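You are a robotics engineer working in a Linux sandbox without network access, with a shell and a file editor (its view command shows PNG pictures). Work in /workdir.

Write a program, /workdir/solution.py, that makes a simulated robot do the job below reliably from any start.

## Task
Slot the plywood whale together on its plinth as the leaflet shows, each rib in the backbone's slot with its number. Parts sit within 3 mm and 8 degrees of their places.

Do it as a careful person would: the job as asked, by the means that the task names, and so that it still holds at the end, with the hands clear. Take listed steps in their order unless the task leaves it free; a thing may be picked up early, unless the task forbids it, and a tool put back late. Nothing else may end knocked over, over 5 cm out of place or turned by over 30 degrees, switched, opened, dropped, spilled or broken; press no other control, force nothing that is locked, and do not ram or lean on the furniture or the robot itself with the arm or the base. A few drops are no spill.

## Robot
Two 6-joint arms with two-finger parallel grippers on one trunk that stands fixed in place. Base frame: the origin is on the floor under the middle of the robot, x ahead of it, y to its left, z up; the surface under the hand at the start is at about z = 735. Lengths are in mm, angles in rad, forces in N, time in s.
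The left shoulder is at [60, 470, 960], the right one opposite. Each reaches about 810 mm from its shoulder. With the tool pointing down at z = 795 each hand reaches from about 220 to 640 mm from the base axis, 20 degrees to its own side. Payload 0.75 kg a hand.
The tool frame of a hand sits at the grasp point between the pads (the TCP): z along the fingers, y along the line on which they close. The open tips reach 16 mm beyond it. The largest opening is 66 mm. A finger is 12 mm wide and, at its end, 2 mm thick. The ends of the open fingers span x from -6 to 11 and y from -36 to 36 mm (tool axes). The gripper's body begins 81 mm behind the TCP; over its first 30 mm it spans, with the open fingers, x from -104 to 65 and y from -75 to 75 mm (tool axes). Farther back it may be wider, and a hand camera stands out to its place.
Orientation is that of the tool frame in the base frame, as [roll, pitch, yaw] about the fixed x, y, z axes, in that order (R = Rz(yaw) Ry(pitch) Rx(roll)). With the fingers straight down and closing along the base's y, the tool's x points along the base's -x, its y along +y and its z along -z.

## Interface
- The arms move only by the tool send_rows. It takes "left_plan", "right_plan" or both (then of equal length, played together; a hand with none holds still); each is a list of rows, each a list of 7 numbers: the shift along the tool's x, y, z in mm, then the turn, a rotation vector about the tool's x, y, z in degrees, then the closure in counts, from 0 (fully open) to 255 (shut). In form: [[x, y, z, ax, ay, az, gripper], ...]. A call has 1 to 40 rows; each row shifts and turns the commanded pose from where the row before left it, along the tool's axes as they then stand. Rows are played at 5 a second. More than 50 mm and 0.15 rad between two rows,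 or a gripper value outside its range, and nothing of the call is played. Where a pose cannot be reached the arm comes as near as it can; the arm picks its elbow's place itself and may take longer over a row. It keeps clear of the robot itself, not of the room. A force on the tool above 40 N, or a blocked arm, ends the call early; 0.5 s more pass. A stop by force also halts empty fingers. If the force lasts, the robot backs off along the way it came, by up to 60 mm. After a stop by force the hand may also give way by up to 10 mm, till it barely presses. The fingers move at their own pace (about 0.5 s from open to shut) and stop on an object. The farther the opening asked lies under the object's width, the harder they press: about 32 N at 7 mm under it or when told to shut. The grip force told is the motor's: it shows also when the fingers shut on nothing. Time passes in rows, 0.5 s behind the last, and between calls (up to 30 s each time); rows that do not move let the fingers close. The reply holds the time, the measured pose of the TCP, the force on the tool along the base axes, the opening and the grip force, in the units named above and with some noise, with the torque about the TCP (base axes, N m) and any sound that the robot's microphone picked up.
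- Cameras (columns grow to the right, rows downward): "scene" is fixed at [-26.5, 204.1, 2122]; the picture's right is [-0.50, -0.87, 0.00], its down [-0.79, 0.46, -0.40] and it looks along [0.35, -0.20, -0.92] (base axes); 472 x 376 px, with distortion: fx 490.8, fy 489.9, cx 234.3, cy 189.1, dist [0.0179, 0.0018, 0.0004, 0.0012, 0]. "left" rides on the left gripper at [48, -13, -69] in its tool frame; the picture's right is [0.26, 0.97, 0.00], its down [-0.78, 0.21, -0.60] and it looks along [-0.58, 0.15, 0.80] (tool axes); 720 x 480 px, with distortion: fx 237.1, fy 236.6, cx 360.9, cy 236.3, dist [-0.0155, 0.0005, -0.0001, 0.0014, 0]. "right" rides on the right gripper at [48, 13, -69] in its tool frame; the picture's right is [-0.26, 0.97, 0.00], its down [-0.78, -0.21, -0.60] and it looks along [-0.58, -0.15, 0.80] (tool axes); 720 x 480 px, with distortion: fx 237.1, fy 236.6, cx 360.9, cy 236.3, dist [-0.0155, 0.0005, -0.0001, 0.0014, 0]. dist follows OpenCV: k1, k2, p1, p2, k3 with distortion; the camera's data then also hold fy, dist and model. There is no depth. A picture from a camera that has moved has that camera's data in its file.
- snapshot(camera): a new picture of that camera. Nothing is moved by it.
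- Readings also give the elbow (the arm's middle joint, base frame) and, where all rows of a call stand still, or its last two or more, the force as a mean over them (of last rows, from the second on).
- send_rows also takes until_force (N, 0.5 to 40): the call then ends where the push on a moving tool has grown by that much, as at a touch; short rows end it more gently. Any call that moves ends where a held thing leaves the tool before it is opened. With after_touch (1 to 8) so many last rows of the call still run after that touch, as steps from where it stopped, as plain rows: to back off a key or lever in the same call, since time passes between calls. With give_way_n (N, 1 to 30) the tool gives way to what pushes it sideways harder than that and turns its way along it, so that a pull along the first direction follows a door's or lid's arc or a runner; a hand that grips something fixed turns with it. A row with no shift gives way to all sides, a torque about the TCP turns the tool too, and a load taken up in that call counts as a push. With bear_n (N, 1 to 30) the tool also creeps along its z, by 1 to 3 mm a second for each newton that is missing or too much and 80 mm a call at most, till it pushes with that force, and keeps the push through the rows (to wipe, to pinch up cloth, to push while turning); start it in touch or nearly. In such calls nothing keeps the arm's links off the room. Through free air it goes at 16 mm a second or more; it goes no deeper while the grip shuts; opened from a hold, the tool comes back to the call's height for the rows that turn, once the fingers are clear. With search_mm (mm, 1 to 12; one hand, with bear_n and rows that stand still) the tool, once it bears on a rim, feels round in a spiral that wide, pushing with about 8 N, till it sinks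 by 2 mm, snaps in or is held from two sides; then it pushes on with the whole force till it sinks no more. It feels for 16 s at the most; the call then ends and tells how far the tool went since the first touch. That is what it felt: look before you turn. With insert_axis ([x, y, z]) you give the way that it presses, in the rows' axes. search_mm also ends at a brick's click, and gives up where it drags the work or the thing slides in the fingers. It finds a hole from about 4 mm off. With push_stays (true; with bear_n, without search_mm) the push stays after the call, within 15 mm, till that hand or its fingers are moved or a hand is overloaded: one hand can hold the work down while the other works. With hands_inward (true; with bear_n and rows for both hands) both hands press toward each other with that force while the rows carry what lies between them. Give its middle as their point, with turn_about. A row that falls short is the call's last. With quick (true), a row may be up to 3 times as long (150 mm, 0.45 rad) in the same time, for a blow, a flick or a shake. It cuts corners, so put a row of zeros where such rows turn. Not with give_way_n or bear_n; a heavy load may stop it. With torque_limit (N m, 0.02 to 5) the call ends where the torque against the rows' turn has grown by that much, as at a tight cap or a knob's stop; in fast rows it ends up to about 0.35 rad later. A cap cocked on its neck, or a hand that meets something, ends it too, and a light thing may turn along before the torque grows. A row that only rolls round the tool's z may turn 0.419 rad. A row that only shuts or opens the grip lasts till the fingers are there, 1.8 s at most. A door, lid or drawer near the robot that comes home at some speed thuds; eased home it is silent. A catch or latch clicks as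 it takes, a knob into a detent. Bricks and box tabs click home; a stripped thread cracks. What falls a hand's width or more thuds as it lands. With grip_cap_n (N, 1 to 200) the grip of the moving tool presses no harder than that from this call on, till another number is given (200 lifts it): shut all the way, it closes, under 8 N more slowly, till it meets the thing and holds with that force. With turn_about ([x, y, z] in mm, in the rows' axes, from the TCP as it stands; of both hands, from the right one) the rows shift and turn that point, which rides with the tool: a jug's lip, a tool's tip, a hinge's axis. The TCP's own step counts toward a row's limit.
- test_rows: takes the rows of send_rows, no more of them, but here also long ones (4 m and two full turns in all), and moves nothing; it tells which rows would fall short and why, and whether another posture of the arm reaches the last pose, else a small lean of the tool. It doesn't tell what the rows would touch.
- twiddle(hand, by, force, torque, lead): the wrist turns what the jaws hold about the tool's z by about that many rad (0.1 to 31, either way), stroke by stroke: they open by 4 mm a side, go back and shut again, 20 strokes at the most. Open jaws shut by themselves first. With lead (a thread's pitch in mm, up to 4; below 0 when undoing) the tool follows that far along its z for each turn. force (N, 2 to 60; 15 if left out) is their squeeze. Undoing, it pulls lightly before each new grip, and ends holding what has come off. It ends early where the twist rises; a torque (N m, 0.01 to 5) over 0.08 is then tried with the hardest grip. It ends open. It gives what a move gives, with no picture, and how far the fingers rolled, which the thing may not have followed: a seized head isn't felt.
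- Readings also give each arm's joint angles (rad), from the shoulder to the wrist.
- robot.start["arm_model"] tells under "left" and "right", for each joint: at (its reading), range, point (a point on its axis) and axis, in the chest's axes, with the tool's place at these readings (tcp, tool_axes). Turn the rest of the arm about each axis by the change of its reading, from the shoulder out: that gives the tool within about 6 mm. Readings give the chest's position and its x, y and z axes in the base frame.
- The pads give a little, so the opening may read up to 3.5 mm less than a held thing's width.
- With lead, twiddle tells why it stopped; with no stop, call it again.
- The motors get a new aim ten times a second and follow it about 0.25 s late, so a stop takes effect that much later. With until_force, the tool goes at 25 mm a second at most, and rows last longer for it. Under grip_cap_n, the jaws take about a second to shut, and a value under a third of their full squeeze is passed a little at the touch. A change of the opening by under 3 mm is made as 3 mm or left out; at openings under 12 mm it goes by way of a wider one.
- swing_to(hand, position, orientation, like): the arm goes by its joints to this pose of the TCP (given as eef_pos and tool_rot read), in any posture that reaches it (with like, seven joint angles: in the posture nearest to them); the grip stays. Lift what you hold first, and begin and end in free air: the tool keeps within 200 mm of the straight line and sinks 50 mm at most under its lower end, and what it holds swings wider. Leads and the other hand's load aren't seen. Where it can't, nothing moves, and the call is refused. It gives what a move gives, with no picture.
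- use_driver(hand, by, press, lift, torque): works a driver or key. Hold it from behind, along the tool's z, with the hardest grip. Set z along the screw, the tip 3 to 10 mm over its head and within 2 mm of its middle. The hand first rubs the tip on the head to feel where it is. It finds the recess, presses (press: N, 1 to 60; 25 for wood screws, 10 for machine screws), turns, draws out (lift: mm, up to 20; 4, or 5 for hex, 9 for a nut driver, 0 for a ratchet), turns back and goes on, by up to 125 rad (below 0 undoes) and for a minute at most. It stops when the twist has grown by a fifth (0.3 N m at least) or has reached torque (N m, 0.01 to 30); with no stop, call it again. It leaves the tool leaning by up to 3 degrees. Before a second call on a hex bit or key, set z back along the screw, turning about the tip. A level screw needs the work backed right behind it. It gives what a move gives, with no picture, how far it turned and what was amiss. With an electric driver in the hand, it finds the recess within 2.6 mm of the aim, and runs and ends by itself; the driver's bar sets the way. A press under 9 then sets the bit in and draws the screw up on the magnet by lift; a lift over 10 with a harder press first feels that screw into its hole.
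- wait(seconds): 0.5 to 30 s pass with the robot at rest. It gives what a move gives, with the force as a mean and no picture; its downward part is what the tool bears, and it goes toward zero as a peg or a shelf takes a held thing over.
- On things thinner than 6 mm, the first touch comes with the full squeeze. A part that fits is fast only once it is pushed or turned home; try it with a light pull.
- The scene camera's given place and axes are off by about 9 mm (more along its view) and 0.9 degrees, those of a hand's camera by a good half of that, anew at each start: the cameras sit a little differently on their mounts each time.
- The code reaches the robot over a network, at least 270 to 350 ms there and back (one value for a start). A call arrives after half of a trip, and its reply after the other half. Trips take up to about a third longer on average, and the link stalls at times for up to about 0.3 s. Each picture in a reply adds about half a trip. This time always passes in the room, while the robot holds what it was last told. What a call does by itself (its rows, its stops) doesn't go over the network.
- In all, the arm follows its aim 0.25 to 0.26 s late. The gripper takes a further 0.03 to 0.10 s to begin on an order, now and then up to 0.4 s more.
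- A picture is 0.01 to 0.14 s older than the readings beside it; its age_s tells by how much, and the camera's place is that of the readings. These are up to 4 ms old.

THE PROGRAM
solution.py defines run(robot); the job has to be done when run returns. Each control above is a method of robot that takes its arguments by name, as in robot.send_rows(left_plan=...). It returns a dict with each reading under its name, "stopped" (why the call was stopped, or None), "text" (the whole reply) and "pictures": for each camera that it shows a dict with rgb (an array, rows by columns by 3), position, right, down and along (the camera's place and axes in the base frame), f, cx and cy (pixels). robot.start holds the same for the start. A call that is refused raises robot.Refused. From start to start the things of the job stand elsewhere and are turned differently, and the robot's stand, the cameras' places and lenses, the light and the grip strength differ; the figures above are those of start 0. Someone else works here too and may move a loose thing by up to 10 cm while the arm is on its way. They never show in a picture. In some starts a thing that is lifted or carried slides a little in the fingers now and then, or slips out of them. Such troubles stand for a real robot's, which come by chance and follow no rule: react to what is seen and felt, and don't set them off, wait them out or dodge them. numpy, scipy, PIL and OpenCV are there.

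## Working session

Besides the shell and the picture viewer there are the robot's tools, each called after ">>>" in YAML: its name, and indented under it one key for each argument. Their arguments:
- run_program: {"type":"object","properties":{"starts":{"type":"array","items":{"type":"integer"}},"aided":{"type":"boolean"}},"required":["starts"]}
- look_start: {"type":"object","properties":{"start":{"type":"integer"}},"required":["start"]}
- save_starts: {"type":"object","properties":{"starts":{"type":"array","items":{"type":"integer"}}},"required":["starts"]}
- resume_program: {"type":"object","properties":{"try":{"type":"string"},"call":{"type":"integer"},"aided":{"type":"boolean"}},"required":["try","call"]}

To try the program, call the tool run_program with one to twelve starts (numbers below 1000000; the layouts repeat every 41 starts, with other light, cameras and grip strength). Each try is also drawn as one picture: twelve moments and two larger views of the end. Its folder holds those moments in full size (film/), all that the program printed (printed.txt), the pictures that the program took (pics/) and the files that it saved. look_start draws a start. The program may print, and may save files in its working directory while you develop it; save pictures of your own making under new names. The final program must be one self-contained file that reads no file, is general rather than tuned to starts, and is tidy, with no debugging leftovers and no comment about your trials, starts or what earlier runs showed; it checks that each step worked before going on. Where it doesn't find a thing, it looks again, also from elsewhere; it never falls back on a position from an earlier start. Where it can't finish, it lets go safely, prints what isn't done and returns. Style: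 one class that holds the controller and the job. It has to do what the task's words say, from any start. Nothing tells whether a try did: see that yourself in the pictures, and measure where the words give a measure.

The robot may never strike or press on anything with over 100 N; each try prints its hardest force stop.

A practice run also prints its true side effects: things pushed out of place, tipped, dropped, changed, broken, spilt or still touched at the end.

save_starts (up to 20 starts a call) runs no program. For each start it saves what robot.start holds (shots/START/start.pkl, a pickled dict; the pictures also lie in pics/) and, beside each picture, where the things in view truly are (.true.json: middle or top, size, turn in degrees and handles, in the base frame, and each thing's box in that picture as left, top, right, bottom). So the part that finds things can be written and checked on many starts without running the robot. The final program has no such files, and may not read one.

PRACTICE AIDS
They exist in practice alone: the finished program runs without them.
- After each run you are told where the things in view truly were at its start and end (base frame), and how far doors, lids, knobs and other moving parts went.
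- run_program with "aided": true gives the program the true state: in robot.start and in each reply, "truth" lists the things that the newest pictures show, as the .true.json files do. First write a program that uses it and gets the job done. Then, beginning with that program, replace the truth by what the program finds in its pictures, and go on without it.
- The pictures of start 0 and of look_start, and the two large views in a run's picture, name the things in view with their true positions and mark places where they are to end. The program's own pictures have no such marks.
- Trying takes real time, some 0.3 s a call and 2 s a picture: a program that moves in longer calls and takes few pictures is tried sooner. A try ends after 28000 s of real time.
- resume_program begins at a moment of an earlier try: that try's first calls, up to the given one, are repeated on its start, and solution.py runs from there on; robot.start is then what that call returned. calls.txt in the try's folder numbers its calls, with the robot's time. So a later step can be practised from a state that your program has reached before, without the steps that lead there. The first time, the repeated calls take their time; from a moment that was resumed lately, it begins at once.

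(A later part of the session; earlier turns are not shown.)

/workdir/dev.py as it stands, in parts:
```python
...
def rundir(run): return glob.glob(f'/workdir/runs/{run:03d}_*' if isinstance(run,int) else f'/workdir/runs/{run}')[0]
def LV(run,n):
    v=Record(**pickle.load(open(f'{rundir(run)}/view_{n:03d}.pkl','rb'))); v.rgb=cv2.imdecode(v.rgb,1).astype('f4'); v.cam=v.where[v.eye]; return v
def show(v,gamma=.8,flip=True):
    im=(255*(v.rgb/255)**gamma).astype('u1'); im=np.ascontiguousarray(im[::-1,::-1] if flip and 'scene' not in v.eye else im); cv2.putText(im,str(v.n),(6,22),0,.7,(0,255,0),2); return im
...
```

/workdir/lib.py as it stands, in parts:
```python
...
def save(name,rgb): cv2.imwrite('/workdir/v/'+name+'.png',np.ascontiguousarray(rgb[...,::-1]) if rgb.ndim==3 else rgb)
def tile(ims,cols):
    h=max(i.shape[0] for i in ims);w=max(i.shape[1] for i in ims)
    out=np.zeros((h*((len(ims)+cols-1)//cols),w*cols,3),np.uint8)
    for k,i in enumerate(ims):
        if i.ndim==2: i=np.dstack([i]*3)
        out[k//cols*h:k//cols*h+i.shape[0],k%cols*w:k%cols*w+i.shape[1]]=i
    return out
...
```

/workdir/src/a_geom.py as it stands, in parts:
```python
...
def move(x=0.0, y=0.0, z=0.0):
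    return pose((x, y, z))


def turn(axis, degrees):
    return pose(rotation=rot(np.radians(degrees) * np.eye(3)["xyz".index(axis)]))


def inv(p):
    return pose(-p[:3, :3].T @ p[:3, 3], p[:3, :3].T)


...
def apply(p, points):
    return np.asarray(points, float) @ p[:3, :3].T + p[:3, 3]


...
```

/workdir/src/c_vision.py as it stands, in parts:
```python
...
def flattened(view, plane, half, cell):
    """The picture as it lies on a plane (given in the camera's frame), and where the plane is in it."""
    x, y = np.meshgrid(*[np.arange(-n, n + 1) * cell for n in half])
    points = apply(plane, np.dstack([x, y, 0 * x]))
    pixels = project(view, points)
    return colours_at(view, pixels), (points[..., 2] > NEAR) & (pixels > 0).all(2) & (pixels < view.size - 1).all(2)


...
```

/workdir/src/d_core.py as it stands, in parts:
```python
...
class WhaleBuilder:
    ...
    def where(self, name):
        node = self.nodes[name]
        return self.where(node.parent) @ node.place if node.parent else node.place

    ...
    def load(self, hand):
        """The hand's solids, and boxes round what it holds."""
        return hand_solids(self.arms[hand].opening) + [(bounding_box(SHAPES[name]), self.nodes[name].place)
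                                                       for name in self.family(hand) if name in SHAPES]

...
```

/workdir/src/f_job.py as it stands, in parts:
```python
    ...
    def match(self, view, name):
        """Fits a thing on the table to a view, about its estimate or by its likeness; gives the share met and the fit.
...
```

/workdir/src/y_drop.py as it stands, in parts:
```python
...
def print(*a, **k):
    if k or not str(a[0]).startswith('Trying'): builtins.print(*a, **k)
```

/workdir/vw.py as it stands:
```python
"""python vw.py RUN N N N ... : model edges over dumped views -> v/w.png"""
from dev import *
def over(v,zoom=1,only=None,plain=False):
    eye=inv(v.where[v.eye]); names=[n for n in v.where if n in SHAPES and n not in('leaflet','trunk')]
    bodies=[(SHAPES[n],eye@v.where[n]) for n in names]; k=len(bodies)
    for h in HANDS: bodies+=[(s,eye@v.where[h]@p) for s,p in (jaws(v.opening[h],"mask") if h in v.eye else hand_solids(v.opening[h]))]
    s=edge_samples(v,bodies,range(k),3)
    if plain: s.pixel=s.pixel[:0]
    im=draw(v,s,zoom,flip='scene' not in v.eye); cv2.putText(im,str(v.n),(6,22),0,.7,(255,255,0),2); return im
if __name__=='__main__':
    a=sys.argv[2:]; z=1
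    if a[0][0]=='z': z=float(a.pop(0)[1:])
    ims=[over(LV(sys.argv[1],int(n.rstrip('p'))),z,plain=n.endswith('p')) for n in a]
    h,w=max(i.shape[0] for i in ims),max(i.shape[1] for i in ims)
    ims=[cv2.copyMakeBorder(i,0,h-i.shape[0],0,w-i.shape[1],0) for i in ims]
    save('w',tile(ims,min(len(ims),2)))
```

```bash
cd /workdir; cat dev.py | head -60; cat > cases.py <<'E'
import re,glob,ast
def cases(pat='045'):
    out=[]
    for f in sorted(glob.glob(f'runs/{pat}_*/log.txt')):
        run=f.split('/')[1]
        for l in open(f):
            if l.startswith('CASE'):
                m=re.match(r"CASE '(.*?)' (\[.*?\]) (.*)",l); out.append((run,m[1],ast.literal_eval(m[2]),ast.literal_eval(m[3])))
    return out
if __name__=='__main__':
    for k,c in enumerate(cases()): print(k,*c)
E
python cases.py
```

```text
import sys
from lib import *
exec(''.join(open(f).read() for f in sorted(glob.glob('/workdir/src/[a-w]_*.py'))))
np.set_printoptions(precision=2,suppress=True,linewidth=170)
_o=open('/workdir/old/dev1.py').read(); exec(_o[_o.index('def V('):_o.index('def calib_mount')].replace("getattr(s,'support',np.ones(len(P)))","getattr(s,'support',getattr(s,'hit',np.ones(len(P))))")); exec(_o[_o.index('def shape_ba'):])
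def rundir(run): return glob.glob(f'/workdir/runs/{run:03d}_*' if isinstance(run,int) else f'/workdir/runs/{run}')[0]
def LV(run,n):
    v=Record(**pickle.load(open(f'{rundir(run)}/view_{n:03d}.pkl','rb'))); v.rgb=cv2.imdecode(v.rgb,1).astype('f4'); v.cam=v.where[v.eye]; return v
def show(v,gamma=.8,flip=True):
    im=(255*(v.rgb/255)**gamma).astype('u1'); im=np.ascontiguousarray(im[::-1,::-1] if flip and 'scene' not in v.eye else im); cv2.putText(im,str(v.n),(6,22),0,.7,(0,255,0),2); return im
def say(*a): print(*a)
def deg(p): t = untwist(p); return np.r_[t[:3], np.degrees(t[3:])]
def fitpart(v,name,place,shape=None,sig=spread(6,3),extra=(),reaches=(30,12,6,3,3)):
    """6-dof fit of one mesh; place: model->camera"""
    shape=shape or SHAPES[name]; c=move(*shape.points.mean(0)); gain=adjoint(c)*sig; state=np.zeros(6)
    for r in reaches:
        s=refine(v,[(shape,place)]+list(extra),[0],{0:gain},state,r); place=place@twist(gain@(s.state-state)); state=s.state
    return place,s
0 045_start106 teal wave [51, 52, 53] [('teal wave', [376.0, -236.0, 754.0], -98.0, 90)]
1 045_start106 hind leg [107, 108, 109] [('plywood leg', [627.0, -255.0, 747.0], -81.0, 102)]
2 045_start106 rib 3 [194, 195, 196] [('white flipper rib', [551.0, 211.0, 783.0], -90.0, 13)]
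3 045_start106 rib 9 [315, 316, 317] [('white rib', [448.0, -199.0, 763.0], -98.0, 68)]
4 045_start41 name plate [32, 33, 34] [('black name plate', [299.0, -405.0, 738.0], -80.0, 90)]
5 045_start41 rib 4 [181, 182, 183] [('beige rib', [541.0, 324.0, 754.0], -101.0, 90)]
6 045_start41 rib 8 [258, 259, 260] []
7 045_start41 rib 11 [318, 319, 320] []
8 045_start41 spout [366, 367, 368] []
9 045_start43 name plate [31, 32, 33] [('black name plate', [345.0, -439.0, 754.0], -75.0, 90)]
10 045_start43 front leg [88, 89, 90] []
11 045_start43 rib 1 [136, 137, 138] [('beige rib', [309.0, 350.0, 754.0], -106.0, 90)]
12 045_start43 rib 3 [193, 194, 195] []
13 045_start43 rib 12 [348, 349, 350] [('black name plate', [346.0, -439.0, 754.0], -75.0, 90)]
14 045_start47 name plate [31, 32, 33] []
15 045_start47 teal wave [55, 56, 57] [('teal wave', [428.0, -128.0, 758.0], 117.0, 90)]
16 045_start47 front leg [86, 87, 88] [('plywood leg', [458.0, 224.0, 738.0], 47.0, 90)]
17 045_start47 hind leg [116, 117, 118] [('plywood leg', [520.0, -214.0, 738.0], 162.0, 90), ('teal wave', [428.0, -128.0, 758.0], 117.0, 90)]
18 045_start47 backbone [146, 147, 148] [('teal wave', [428.0, -128.0, 758.0], 117.0, 90)]
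19 045_start49 name plate [32, 33, 34] [('black name plate', [325.0, -168.0, 752.0], 89.0, 180)]
20 045_start49 teal wave [103, 104, 105] [('black name plate', [325.0, -168.0, 752.0], 89.0, 180)]
21 045_start49 blue wave [125, 126, 127] [('blue wave', [258.0, 428.0, 754.0], -89.0, 90)]
22 045_start49 backbone [186, 187, 188] []
23 045_start52 teal wave [44, 45, 46] [('teal wave', [454.0, -360.0, 754.0], -86.0, 90)]
24 045_start52 hind leg [107, 108, 109] [('plywood leg', [627.0, -167.0, 738.0], -169.0, 90)]
25 045_start54 teal wave [45, 46, 47] []
26 045_start54 rib 2 [137, 138, 139] []
27 045_start54 rib 8 [243, 244, 245] [('blue rib', [464.0, -299.0, 775.0], -88.0, 94)]
28 045_start54 rib 10 [332, 333, 334] [('blue rib', [459.0, -292.0, 772.0], 88.0, 42), ('beige rib', [370.0, -457.0, 754.0], -88.0, 90)]
29 045_start56 hind leg [84, 85, 86] [('plywood leg', [611.0, -290.0, 754.0], -95.0, 90)]
30 045_start59 name plate [31, 32, 33] []
31 045_start59 teal wave [55, 56, 57] [('teal wave', [391.0, -358.0, 754.0], -106.0, 90)]
32 045_start59 blue wave [173, 174, 175] []
33 045_start59 front leg [215, 216, 217] [('plywood leg', [596.0, 350.0, 788.0], -89.0, 23)]
34 045_start60 name plate [33, 34, 35] [('black name plate', [282.0, -376.0, 738.0], -93.0, 90)]
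35 045_start60 blue wave [113, 114, 115] []
36 045_start60 rib 6 [268, 269, 270] [('white rib', [498.0, 356.0, 784.0], -77.0, 20)]
37 045_start60 rib 7 [295, 296, 297] [('beige rib', [553.0, -478.0, 771.0], -104.0, 54)]
38 045_start60 rib 12 [433, 434, 435] []
```

```bash
cd /workdir; cat > cv.py <<'E'
"""python cv.py K...: the three views of drop cases, cropped"""
from vw import *; from cases import cases
C=cases(); ims=[]
for k in map(int,sys.argv[1:]):
    run,name,ns,tr=C[k]
    for n in (ns*3)[:3]:
        v=LV(run,n); im=show(v,.6); im=np.ascontiguousarray(im[60:420,110:610]); cv2.putText(im,f'{k} {name} {n}',(6,22),0,.7,(0,255,0),2); ims.append(im)
save('w',tile(ims,3))
E
python cv.py 4 9 19 34
```

```text
(no output)
```

View /workdir/v/w.png

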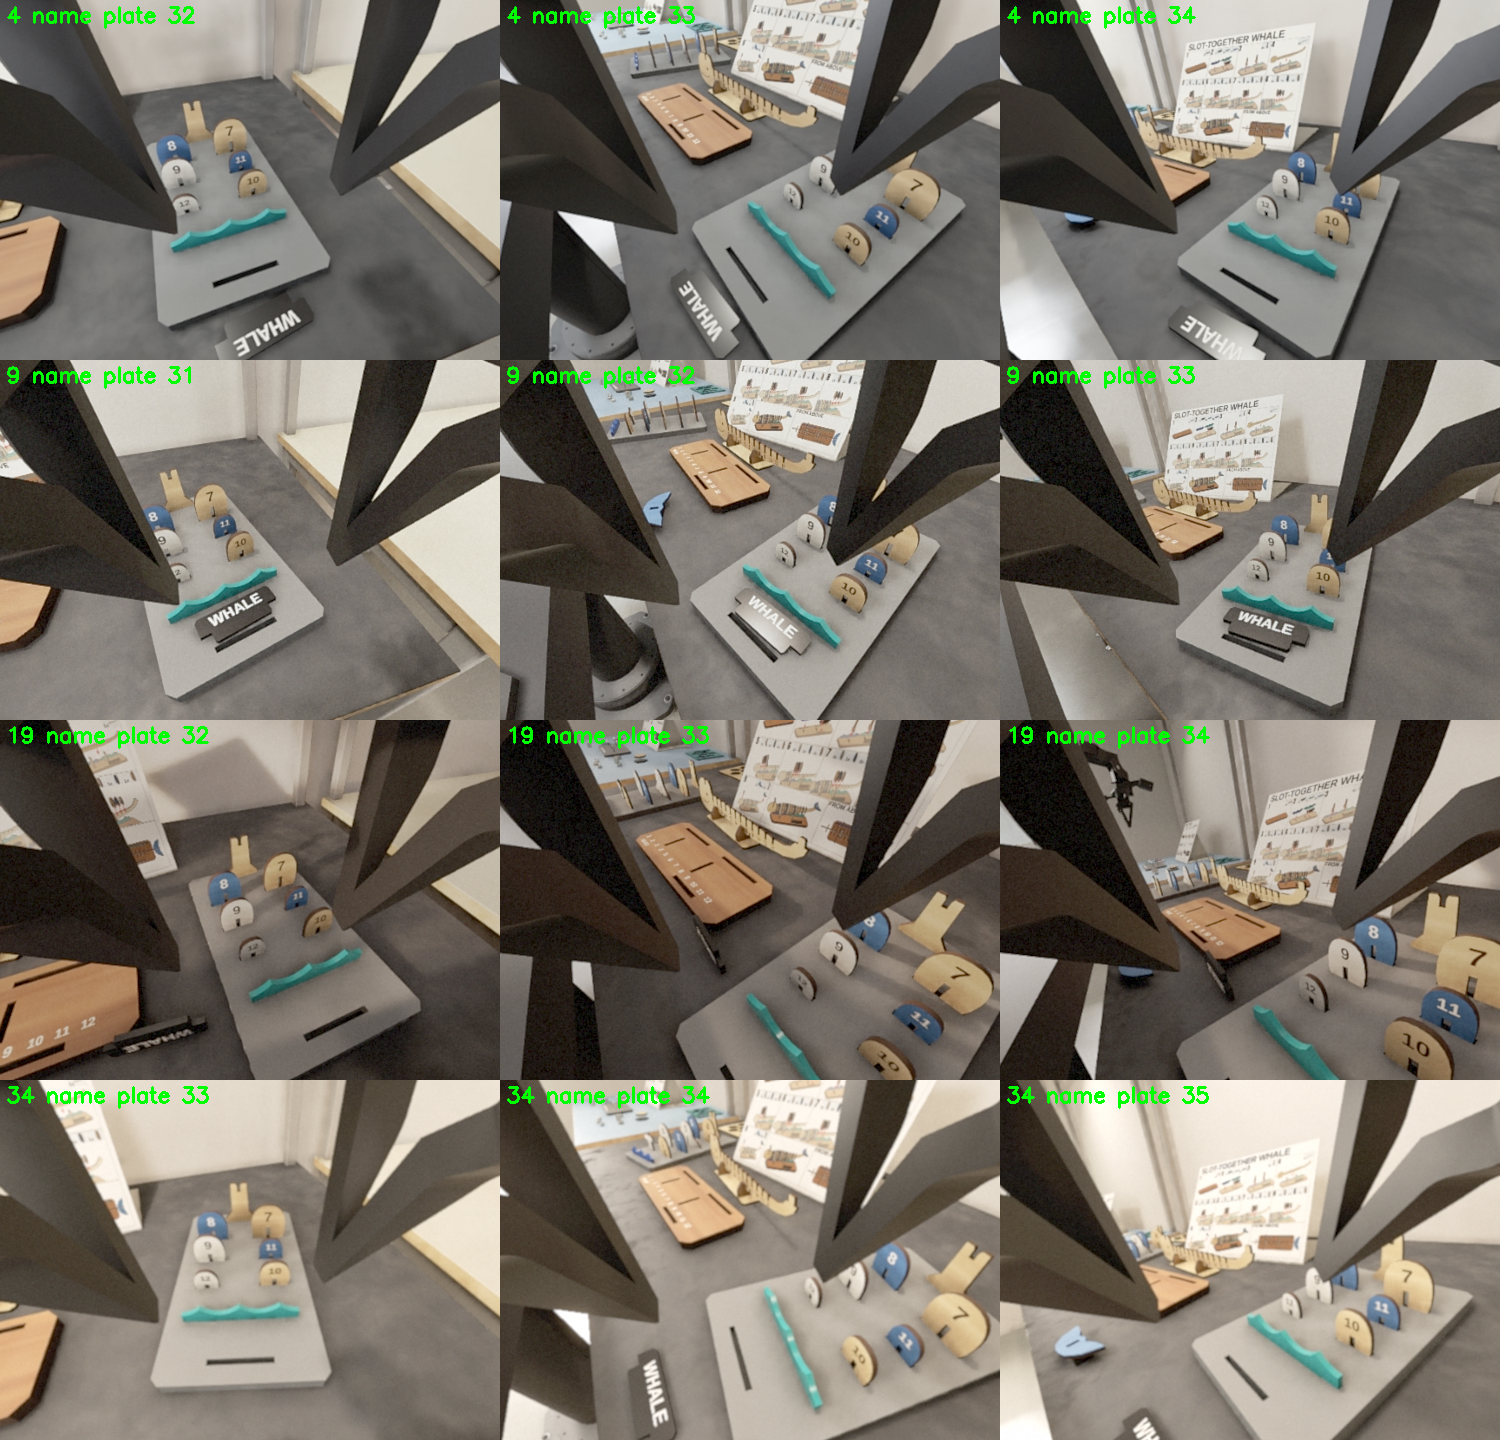

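```bash
cd /workdir; sed -i 's/(ns\*3)\[:3\]/(ns*3)[:int(os.environ.get("N",3))]/; s/^from vw import \*/import os; from vw import */; s/tile(ims,3)/tile(ims,4 if os.environ.get("N")=="2" else 3)/' cv.py; N=2 python cv.py 7 15 18 22 24 27 29 31 
```

```text
(no output)
```

View /workdir/v/w.png

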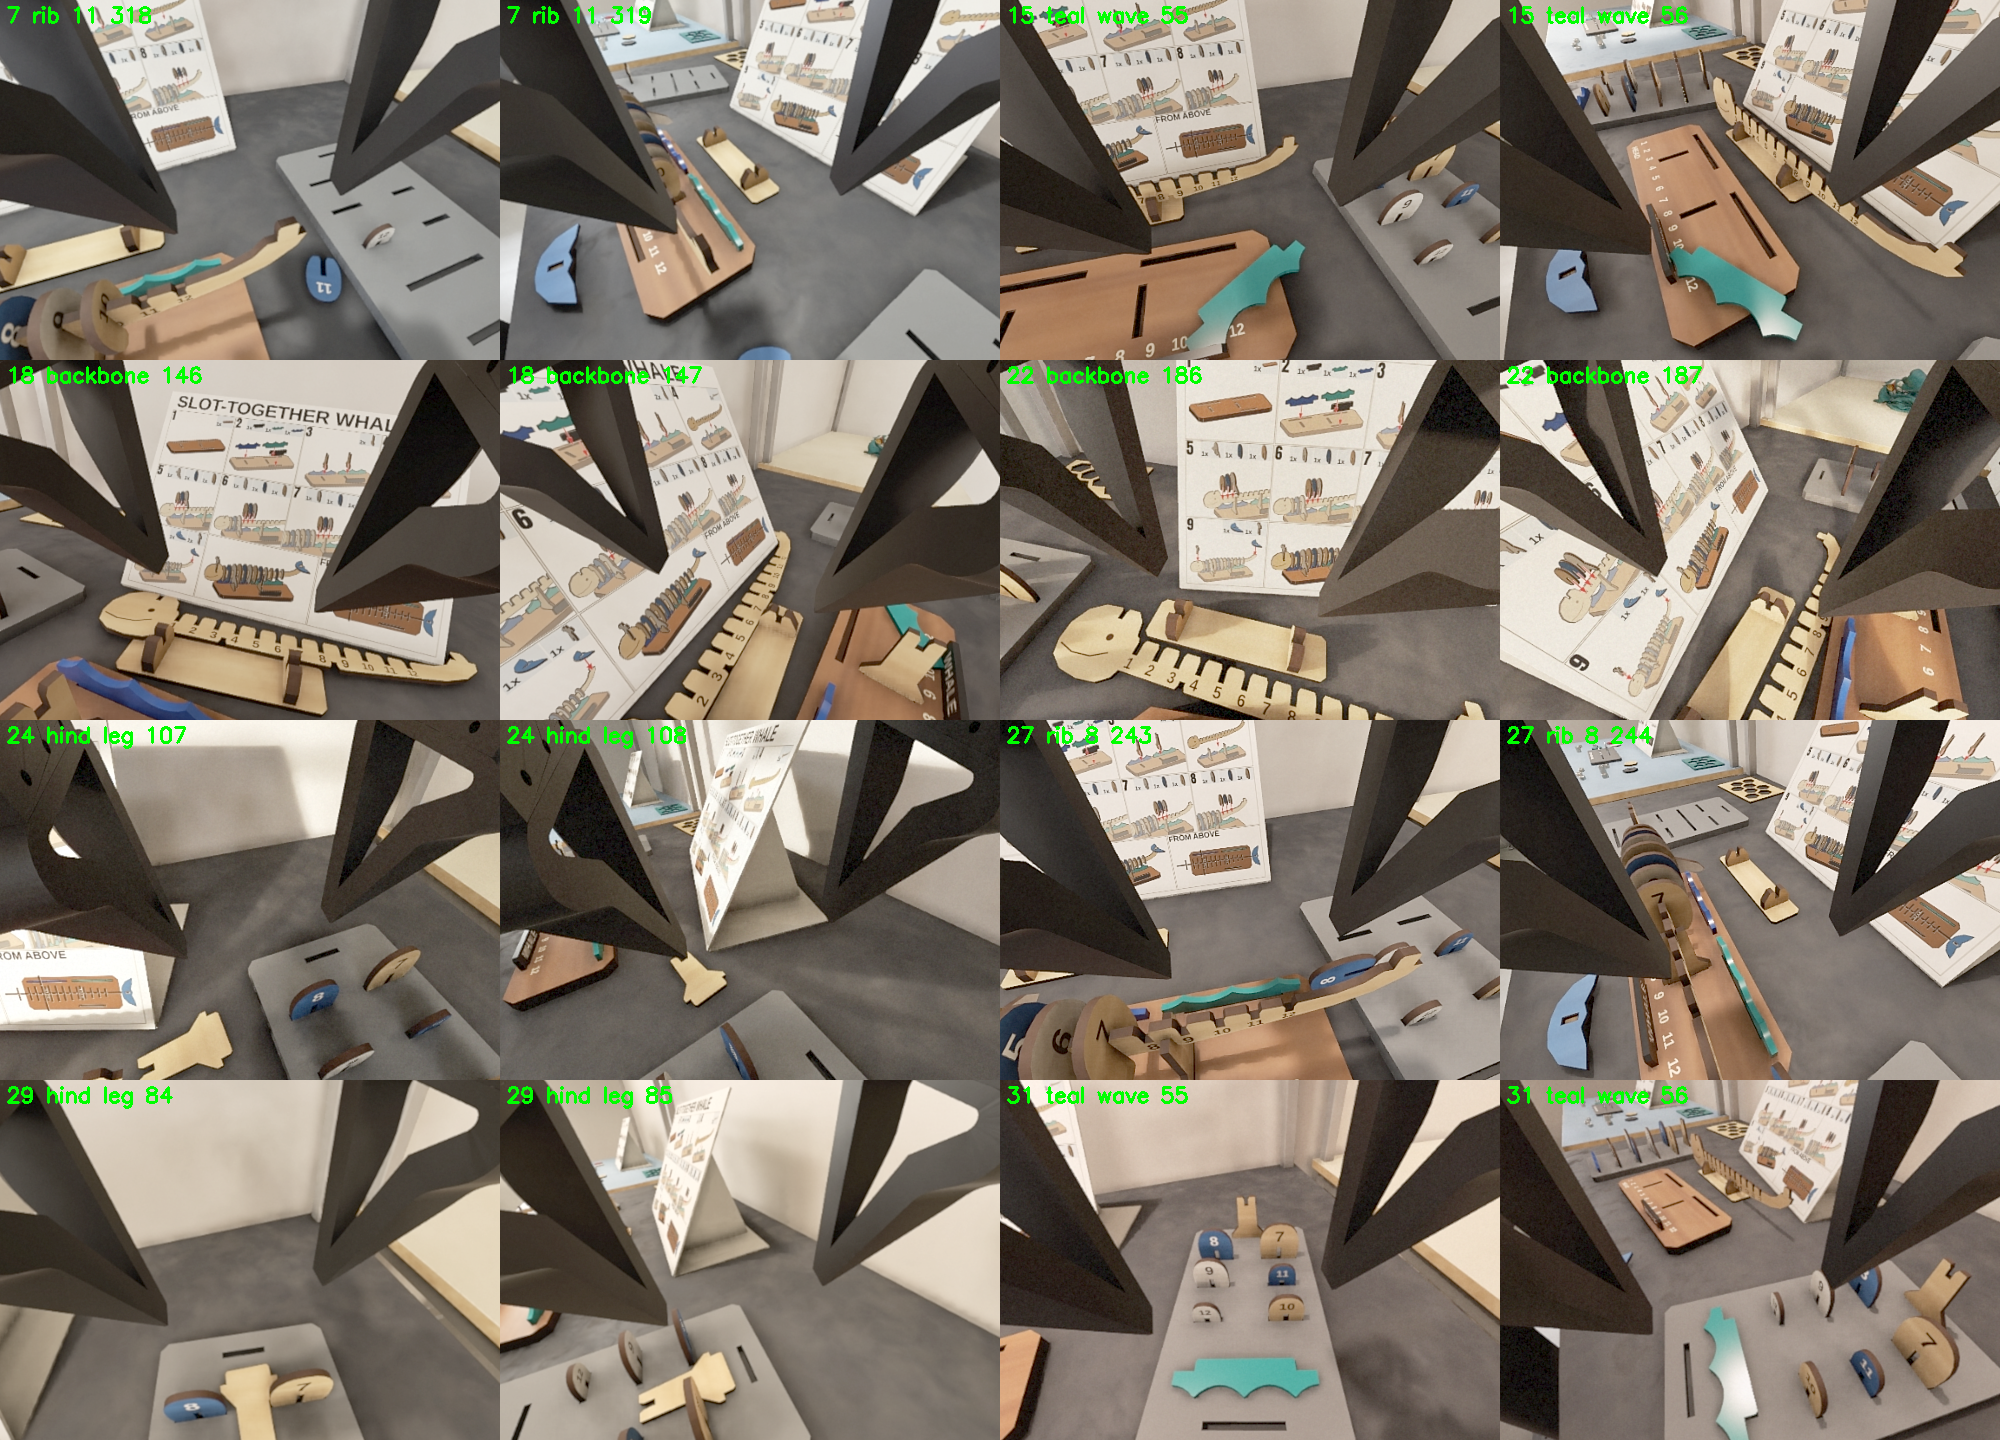

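```bash
cd /workdir; cat > np1.py <<'E'
from vw import *
out=[]
for run in ['045_start106','045_start52','045_start54','045_start56','044_start65','044_start87']:
    c=[]
    for n in range(25,140):
        try: v=Record(**pickle.load(open(f'{rundir(run)}/view_{n:03d}.pkl','rb')))
        except Exception: continue
        if 'name plate' not in v.where or 'scene' in v.eye: continue
        p=inv(v.where[v.eye])@v.where['name plate']; m=apply(p,np.array([0,0,20.])); d=np.linalg.norm(m); cos=m@p[:3,1]/d
        if m[2]/d>.75: c.append((abs(cos)/d,n,cos))
    for sg in (1,-1):
        cc=sorted([x for x in c if x[2]*sg>0])[::-1][:2]
        for _,n,cos in cc:
            v=LV(run,n); p=inv(v.cam)@v.where['name plate']@turn('z',0 if cos>0 else 180)@move(0,-3,17)@turn('x',-90)
            im=flattened(v,p,(250,100),.2)[0]; im=(255*(im/255)**.7).astype('u1'); cv2.putText(im,f'{run} {n} {cos:.2f}',(6,16),0,.5,(0,255,0),1); out.append(im)
save('w',tile(out,4))
E
python np1.py
```

```text
(no output)
```

View /workdir/v/w.png

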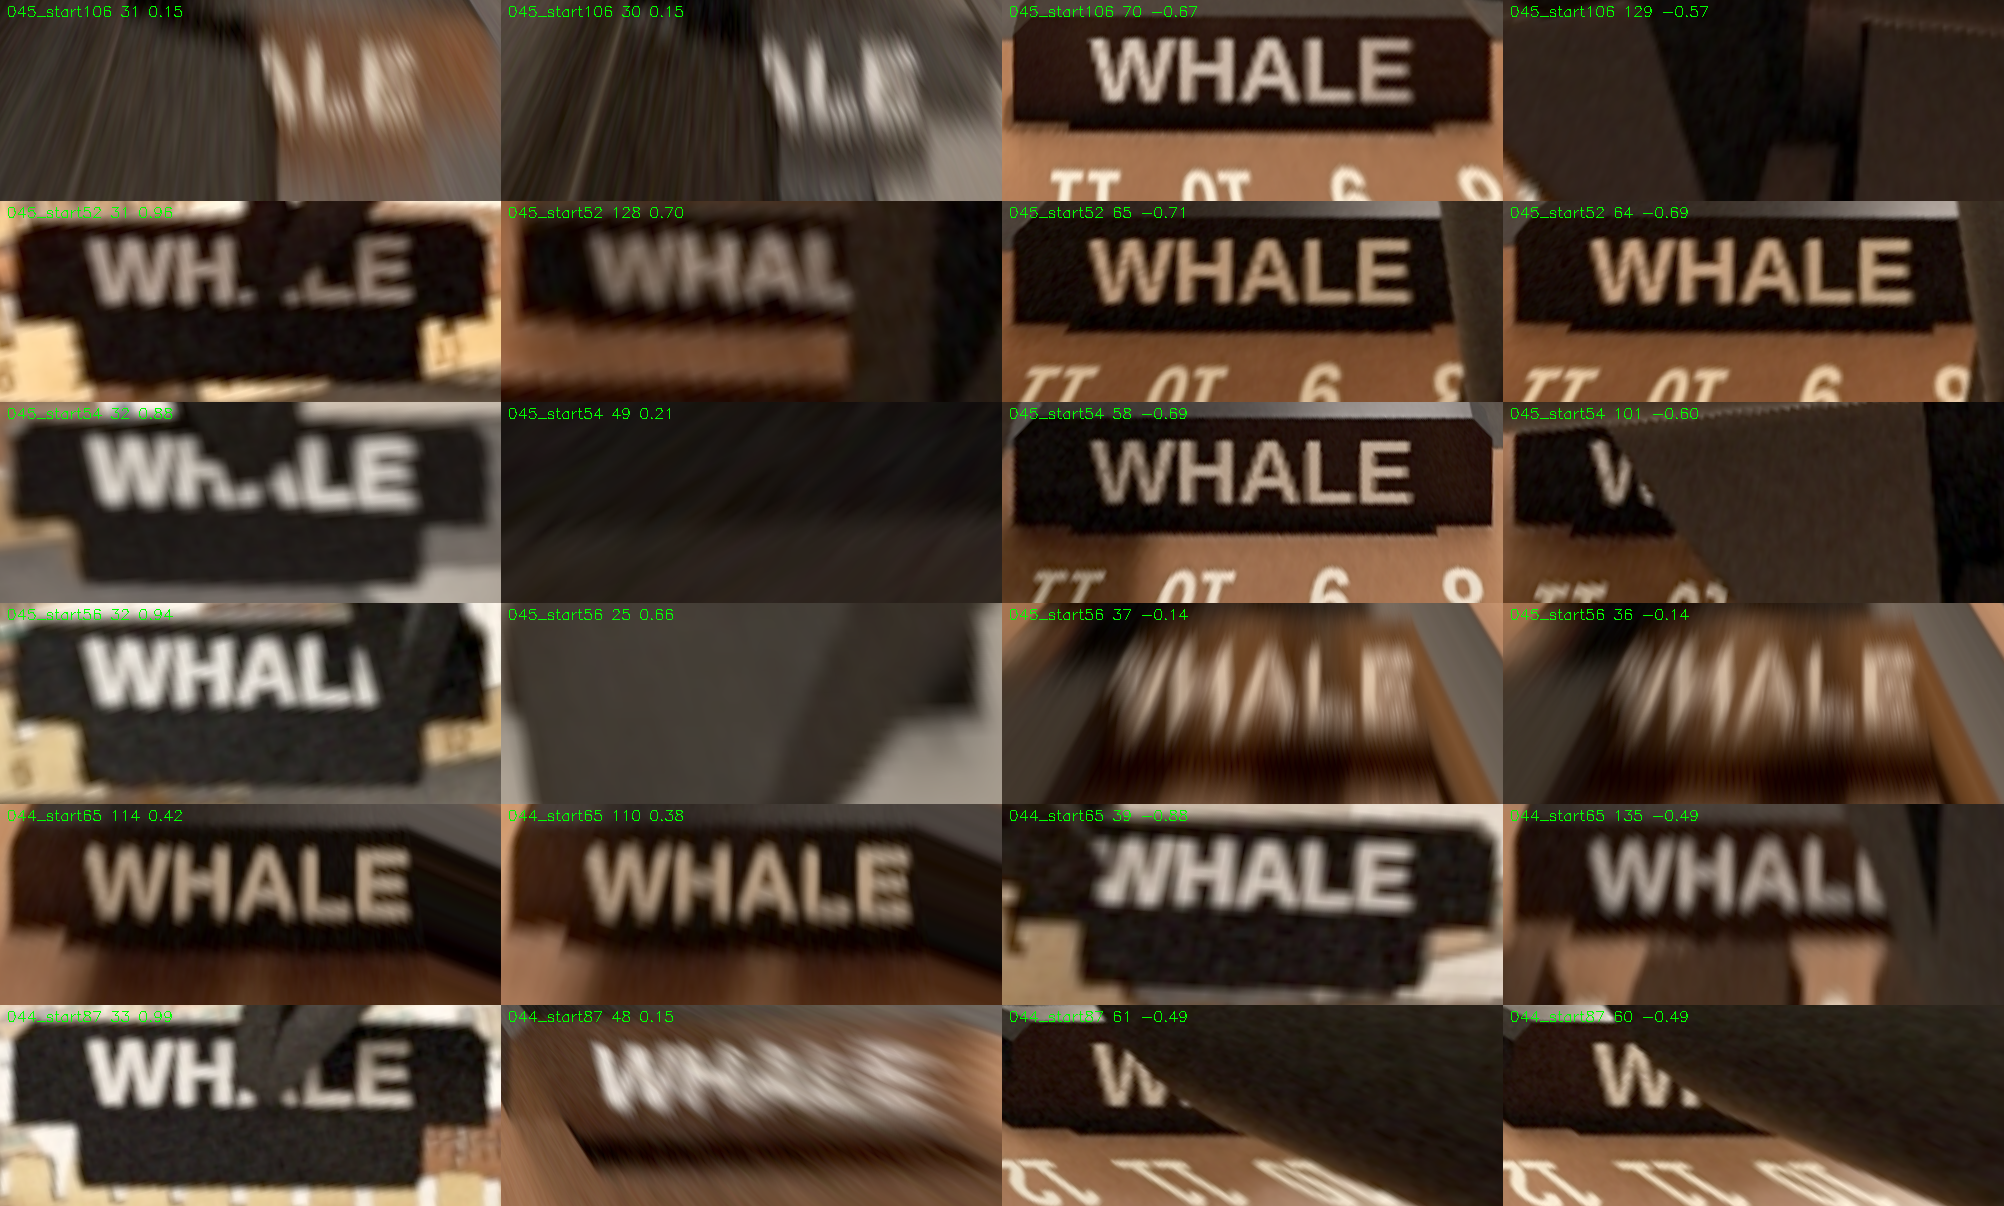

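```bash
cd /workdir; sed -n '/^def mesh/,$p' src/a_geom.py; sed -n '/^def best_of/,/^def heading/p' src/a_geom.py | grep -vE '^\s*$|"""' | head -60; cat ed.py; sed -n '/def tile/,/^def /p;/def save/,/^def /p' lib.py | head -20
```

```text
def mesh(points, faces, materials):
    points = np.array(points, float)
    normals = np.array([np.cross(points[f], np.roll(points[f], -1, 0)).sum(0) for f in faces])
    sides = {}
    for k, face in enumerate(faces):
        for a, b in zip(face, np.roll(face, -1)):
            sides.setdefault((min(a, b), max(a, b)), []).append(k)
    return Record(points=points, faces=[np.array(f) for f in faces], materials=np.array(materials),
                  normals=normals / np.linalg.norm(normals, axis=1)[:, None],
                  first=np.array([f[0] for f in faces]), edges=np.array(list(sides)),
                  edge_faces=np.array([(s[0], s[-1]) for s in sides.values()]))


def edge_points(shape, spacing):
    return np.vstack([np.linspace(a, b, int(np.linalg.norm(b - a) / spacing) + 1, endpoint=False)
                      for a, b in shape.points[shape.edges]])


def gap(shape, points):
    """Least distance of points from a convex mesh (or a little less); negative if one is inside."""
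    offsets = np.einsum("ij,ij->i", shape.normals, shape.points[shape.first])
    return (shape.normals @ points.T - offsets[:, None]).max(0).min(initial=np.inf)


def anticlockwise(outline):
    outline = np.array(outline, float)
    return outline if cv2.contourArea(outline.astype("f4"), True) > 0 else outline[::-1]


def loft(low, high, cap, rim, marks=()):
    """Solid between two outlines in space; marks are (outline, material) patches upon it."""
    n = len(low)
    points = [*low, *high]
    faces = [list(range(n - 1, -1, -1)), list(range(n, 2 * n))]
    faces += [[k, (k + 1) % n, n + (k + 1) % n, n + k] for k in range(n)]
    materials = [cap, cap] + [rim] * n
    for outline, material in marks:
        faces.append(list(range(len(points), len(points) + len(outline))))
        points += list(outline)
        materials.append(material)
    return mesh(points, faces, materials)


def slab(outline, low, high, cap, rim, marks=(), frame=np.eye(4)):
    """An outline in x and y drawn out along z, with flat marks on both faces."""
    def at(shape, z):
        return apply(frame, np.c_[anticlockwise(shape), np.full(len(shape), z)])
    patches = [(at(shape, high + 0.05), material) for shape, material in marks]
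    patches += [(at(shape, low - 0.05)[::-1], material) for shape, material in marks]
    return loft(at(outline, low), at(outline, high), cap, rim, patches)


def joined(*shapes):
    starts = np.cumsum([0] + [len(shape.points) for shape in shapes])
    return mesh(np.vstack([shape.points for shape in shapes]),
                [face + start for shape, start in zip(shapes, starts) for face in shape.faces],
                np.concatenate([shape.materials for shape in shapes]))


def box(x0, x1, y0, y1, corner=0.0):
    if not corner:
        return [(x0, y0), (x1, y0), (x1, y1), (x0, y1)]
    return [(x0 + corner, y0), (x1 - corner, y0), (x1, y0 + corner), (x1, y1 - corner),
            (x1 - corner, y1), (x0 + corner, y1), (x0, y1 - corner), (x0, y0 + corner)]


def mirrored(half):
    """A whole outline from its right half."""
    return list(half) + [(-x, y) for x, y in reversed(half) if x]
def best_of(entries):
    return max(entries, key=lambda entry: entry[0])
# ---------------------------------------------------------------- poses (4 x 4 matrices, mm)
def rot(vector):
    return cv2.Rodrigues(np.array(vector, float))[0]
def rotvec(matrix):
    return Rotation.from_matrix(matrix[:3, :3]).as_rotvec()
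def pose(shift=(0, 0, 0), rotation=None):
    out = np.eye(4)
    out[:3, 3] = shift
    if rotation is not None:
        out[:3, :3] = rotation
    return out
def move(x=0.0, y=0.0, z=0.0):
    return pose((x, y, z))
def turn(axis, degrees):
    return pose(rotation=rot(np.radians(degrees) * np.eye(3)["xyz".index(axis)]))
def inv(p):
    return pose(-p[:3, :3].T @ p[:3, 3], p[:3, :3].T)
def twist(six):
    return pose(six[:3], rot(six[3:]))
def untwist(p):
    return np.r_[p[:3, 3], rotvec(p)]
def adjoint(p):
    out = np.zeros((6, 6))
    out[:3, :3] = out[3:, 3:] = p[:3, :3]
    out[:3, 3:] = np.cross(p[:3, 3], p[:3, :3].T).T
    return out
def between(a, b, share):
    return pose(a[:3, 3] + share * (b[:3, 3] - a[:3, 3]), a[:3, :3] @ rot(share * rotvec(inv(a) @ b)))
def apart(a, b):
    return np.linalg.norm(untwist(inv(a) @ b) * (1, 1, 1, 150, 150, 150))
def apply(p, points):
    return np.asarray(points, float) @ p[:3, :3].T + p[:3, 3]
def spread(shift, degrees):
    return np.r_[np.ones(3) * shift, np.radians(np.ones(3) * degrees)]
def heading(p):
def sub(f,a,b,n=1):
    f='/workdir/src/'+f; s=open(f).read(); assert s.count(a)>=1,(f,a); open(f,'w').write(s.replace(a,b) if n==0 else s.replace(a,b,n))
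def cut(f,a,b,new):
    f='/workdir/src/'+f; s=open(f).read(); i=s.index(a); j=s.index(b,i+1) if b else len(s); open(f,'w').write(s[:i]+new+s[j:])
def save(name,rgb): cv2.imwrite('/workdir/v/'+name+'.png',np.ascontiguousarray(rgb[...,::-1]) if rgb.ndim==3 else rgb)
def tile(ims,cols):
def tile(ims,cols):
    h=max(i.shape[0] for i in ims);w=max(i.shape[1] for i in ims)
    out=np.zeros((h*((len(ims)+cols-1)//cols),w*cols,3),np.uint8)
    for k,i in enumerate(ims):
        if i.ndim==2: i=np.dstack([i]*3)
        out[k//cols*h:k//cols*h+i.shape[0],k%cols*w:k%cols*w+i.shape[1]]=i
    return out
def rect(p,o,u,v,w,h,res=1.):
```

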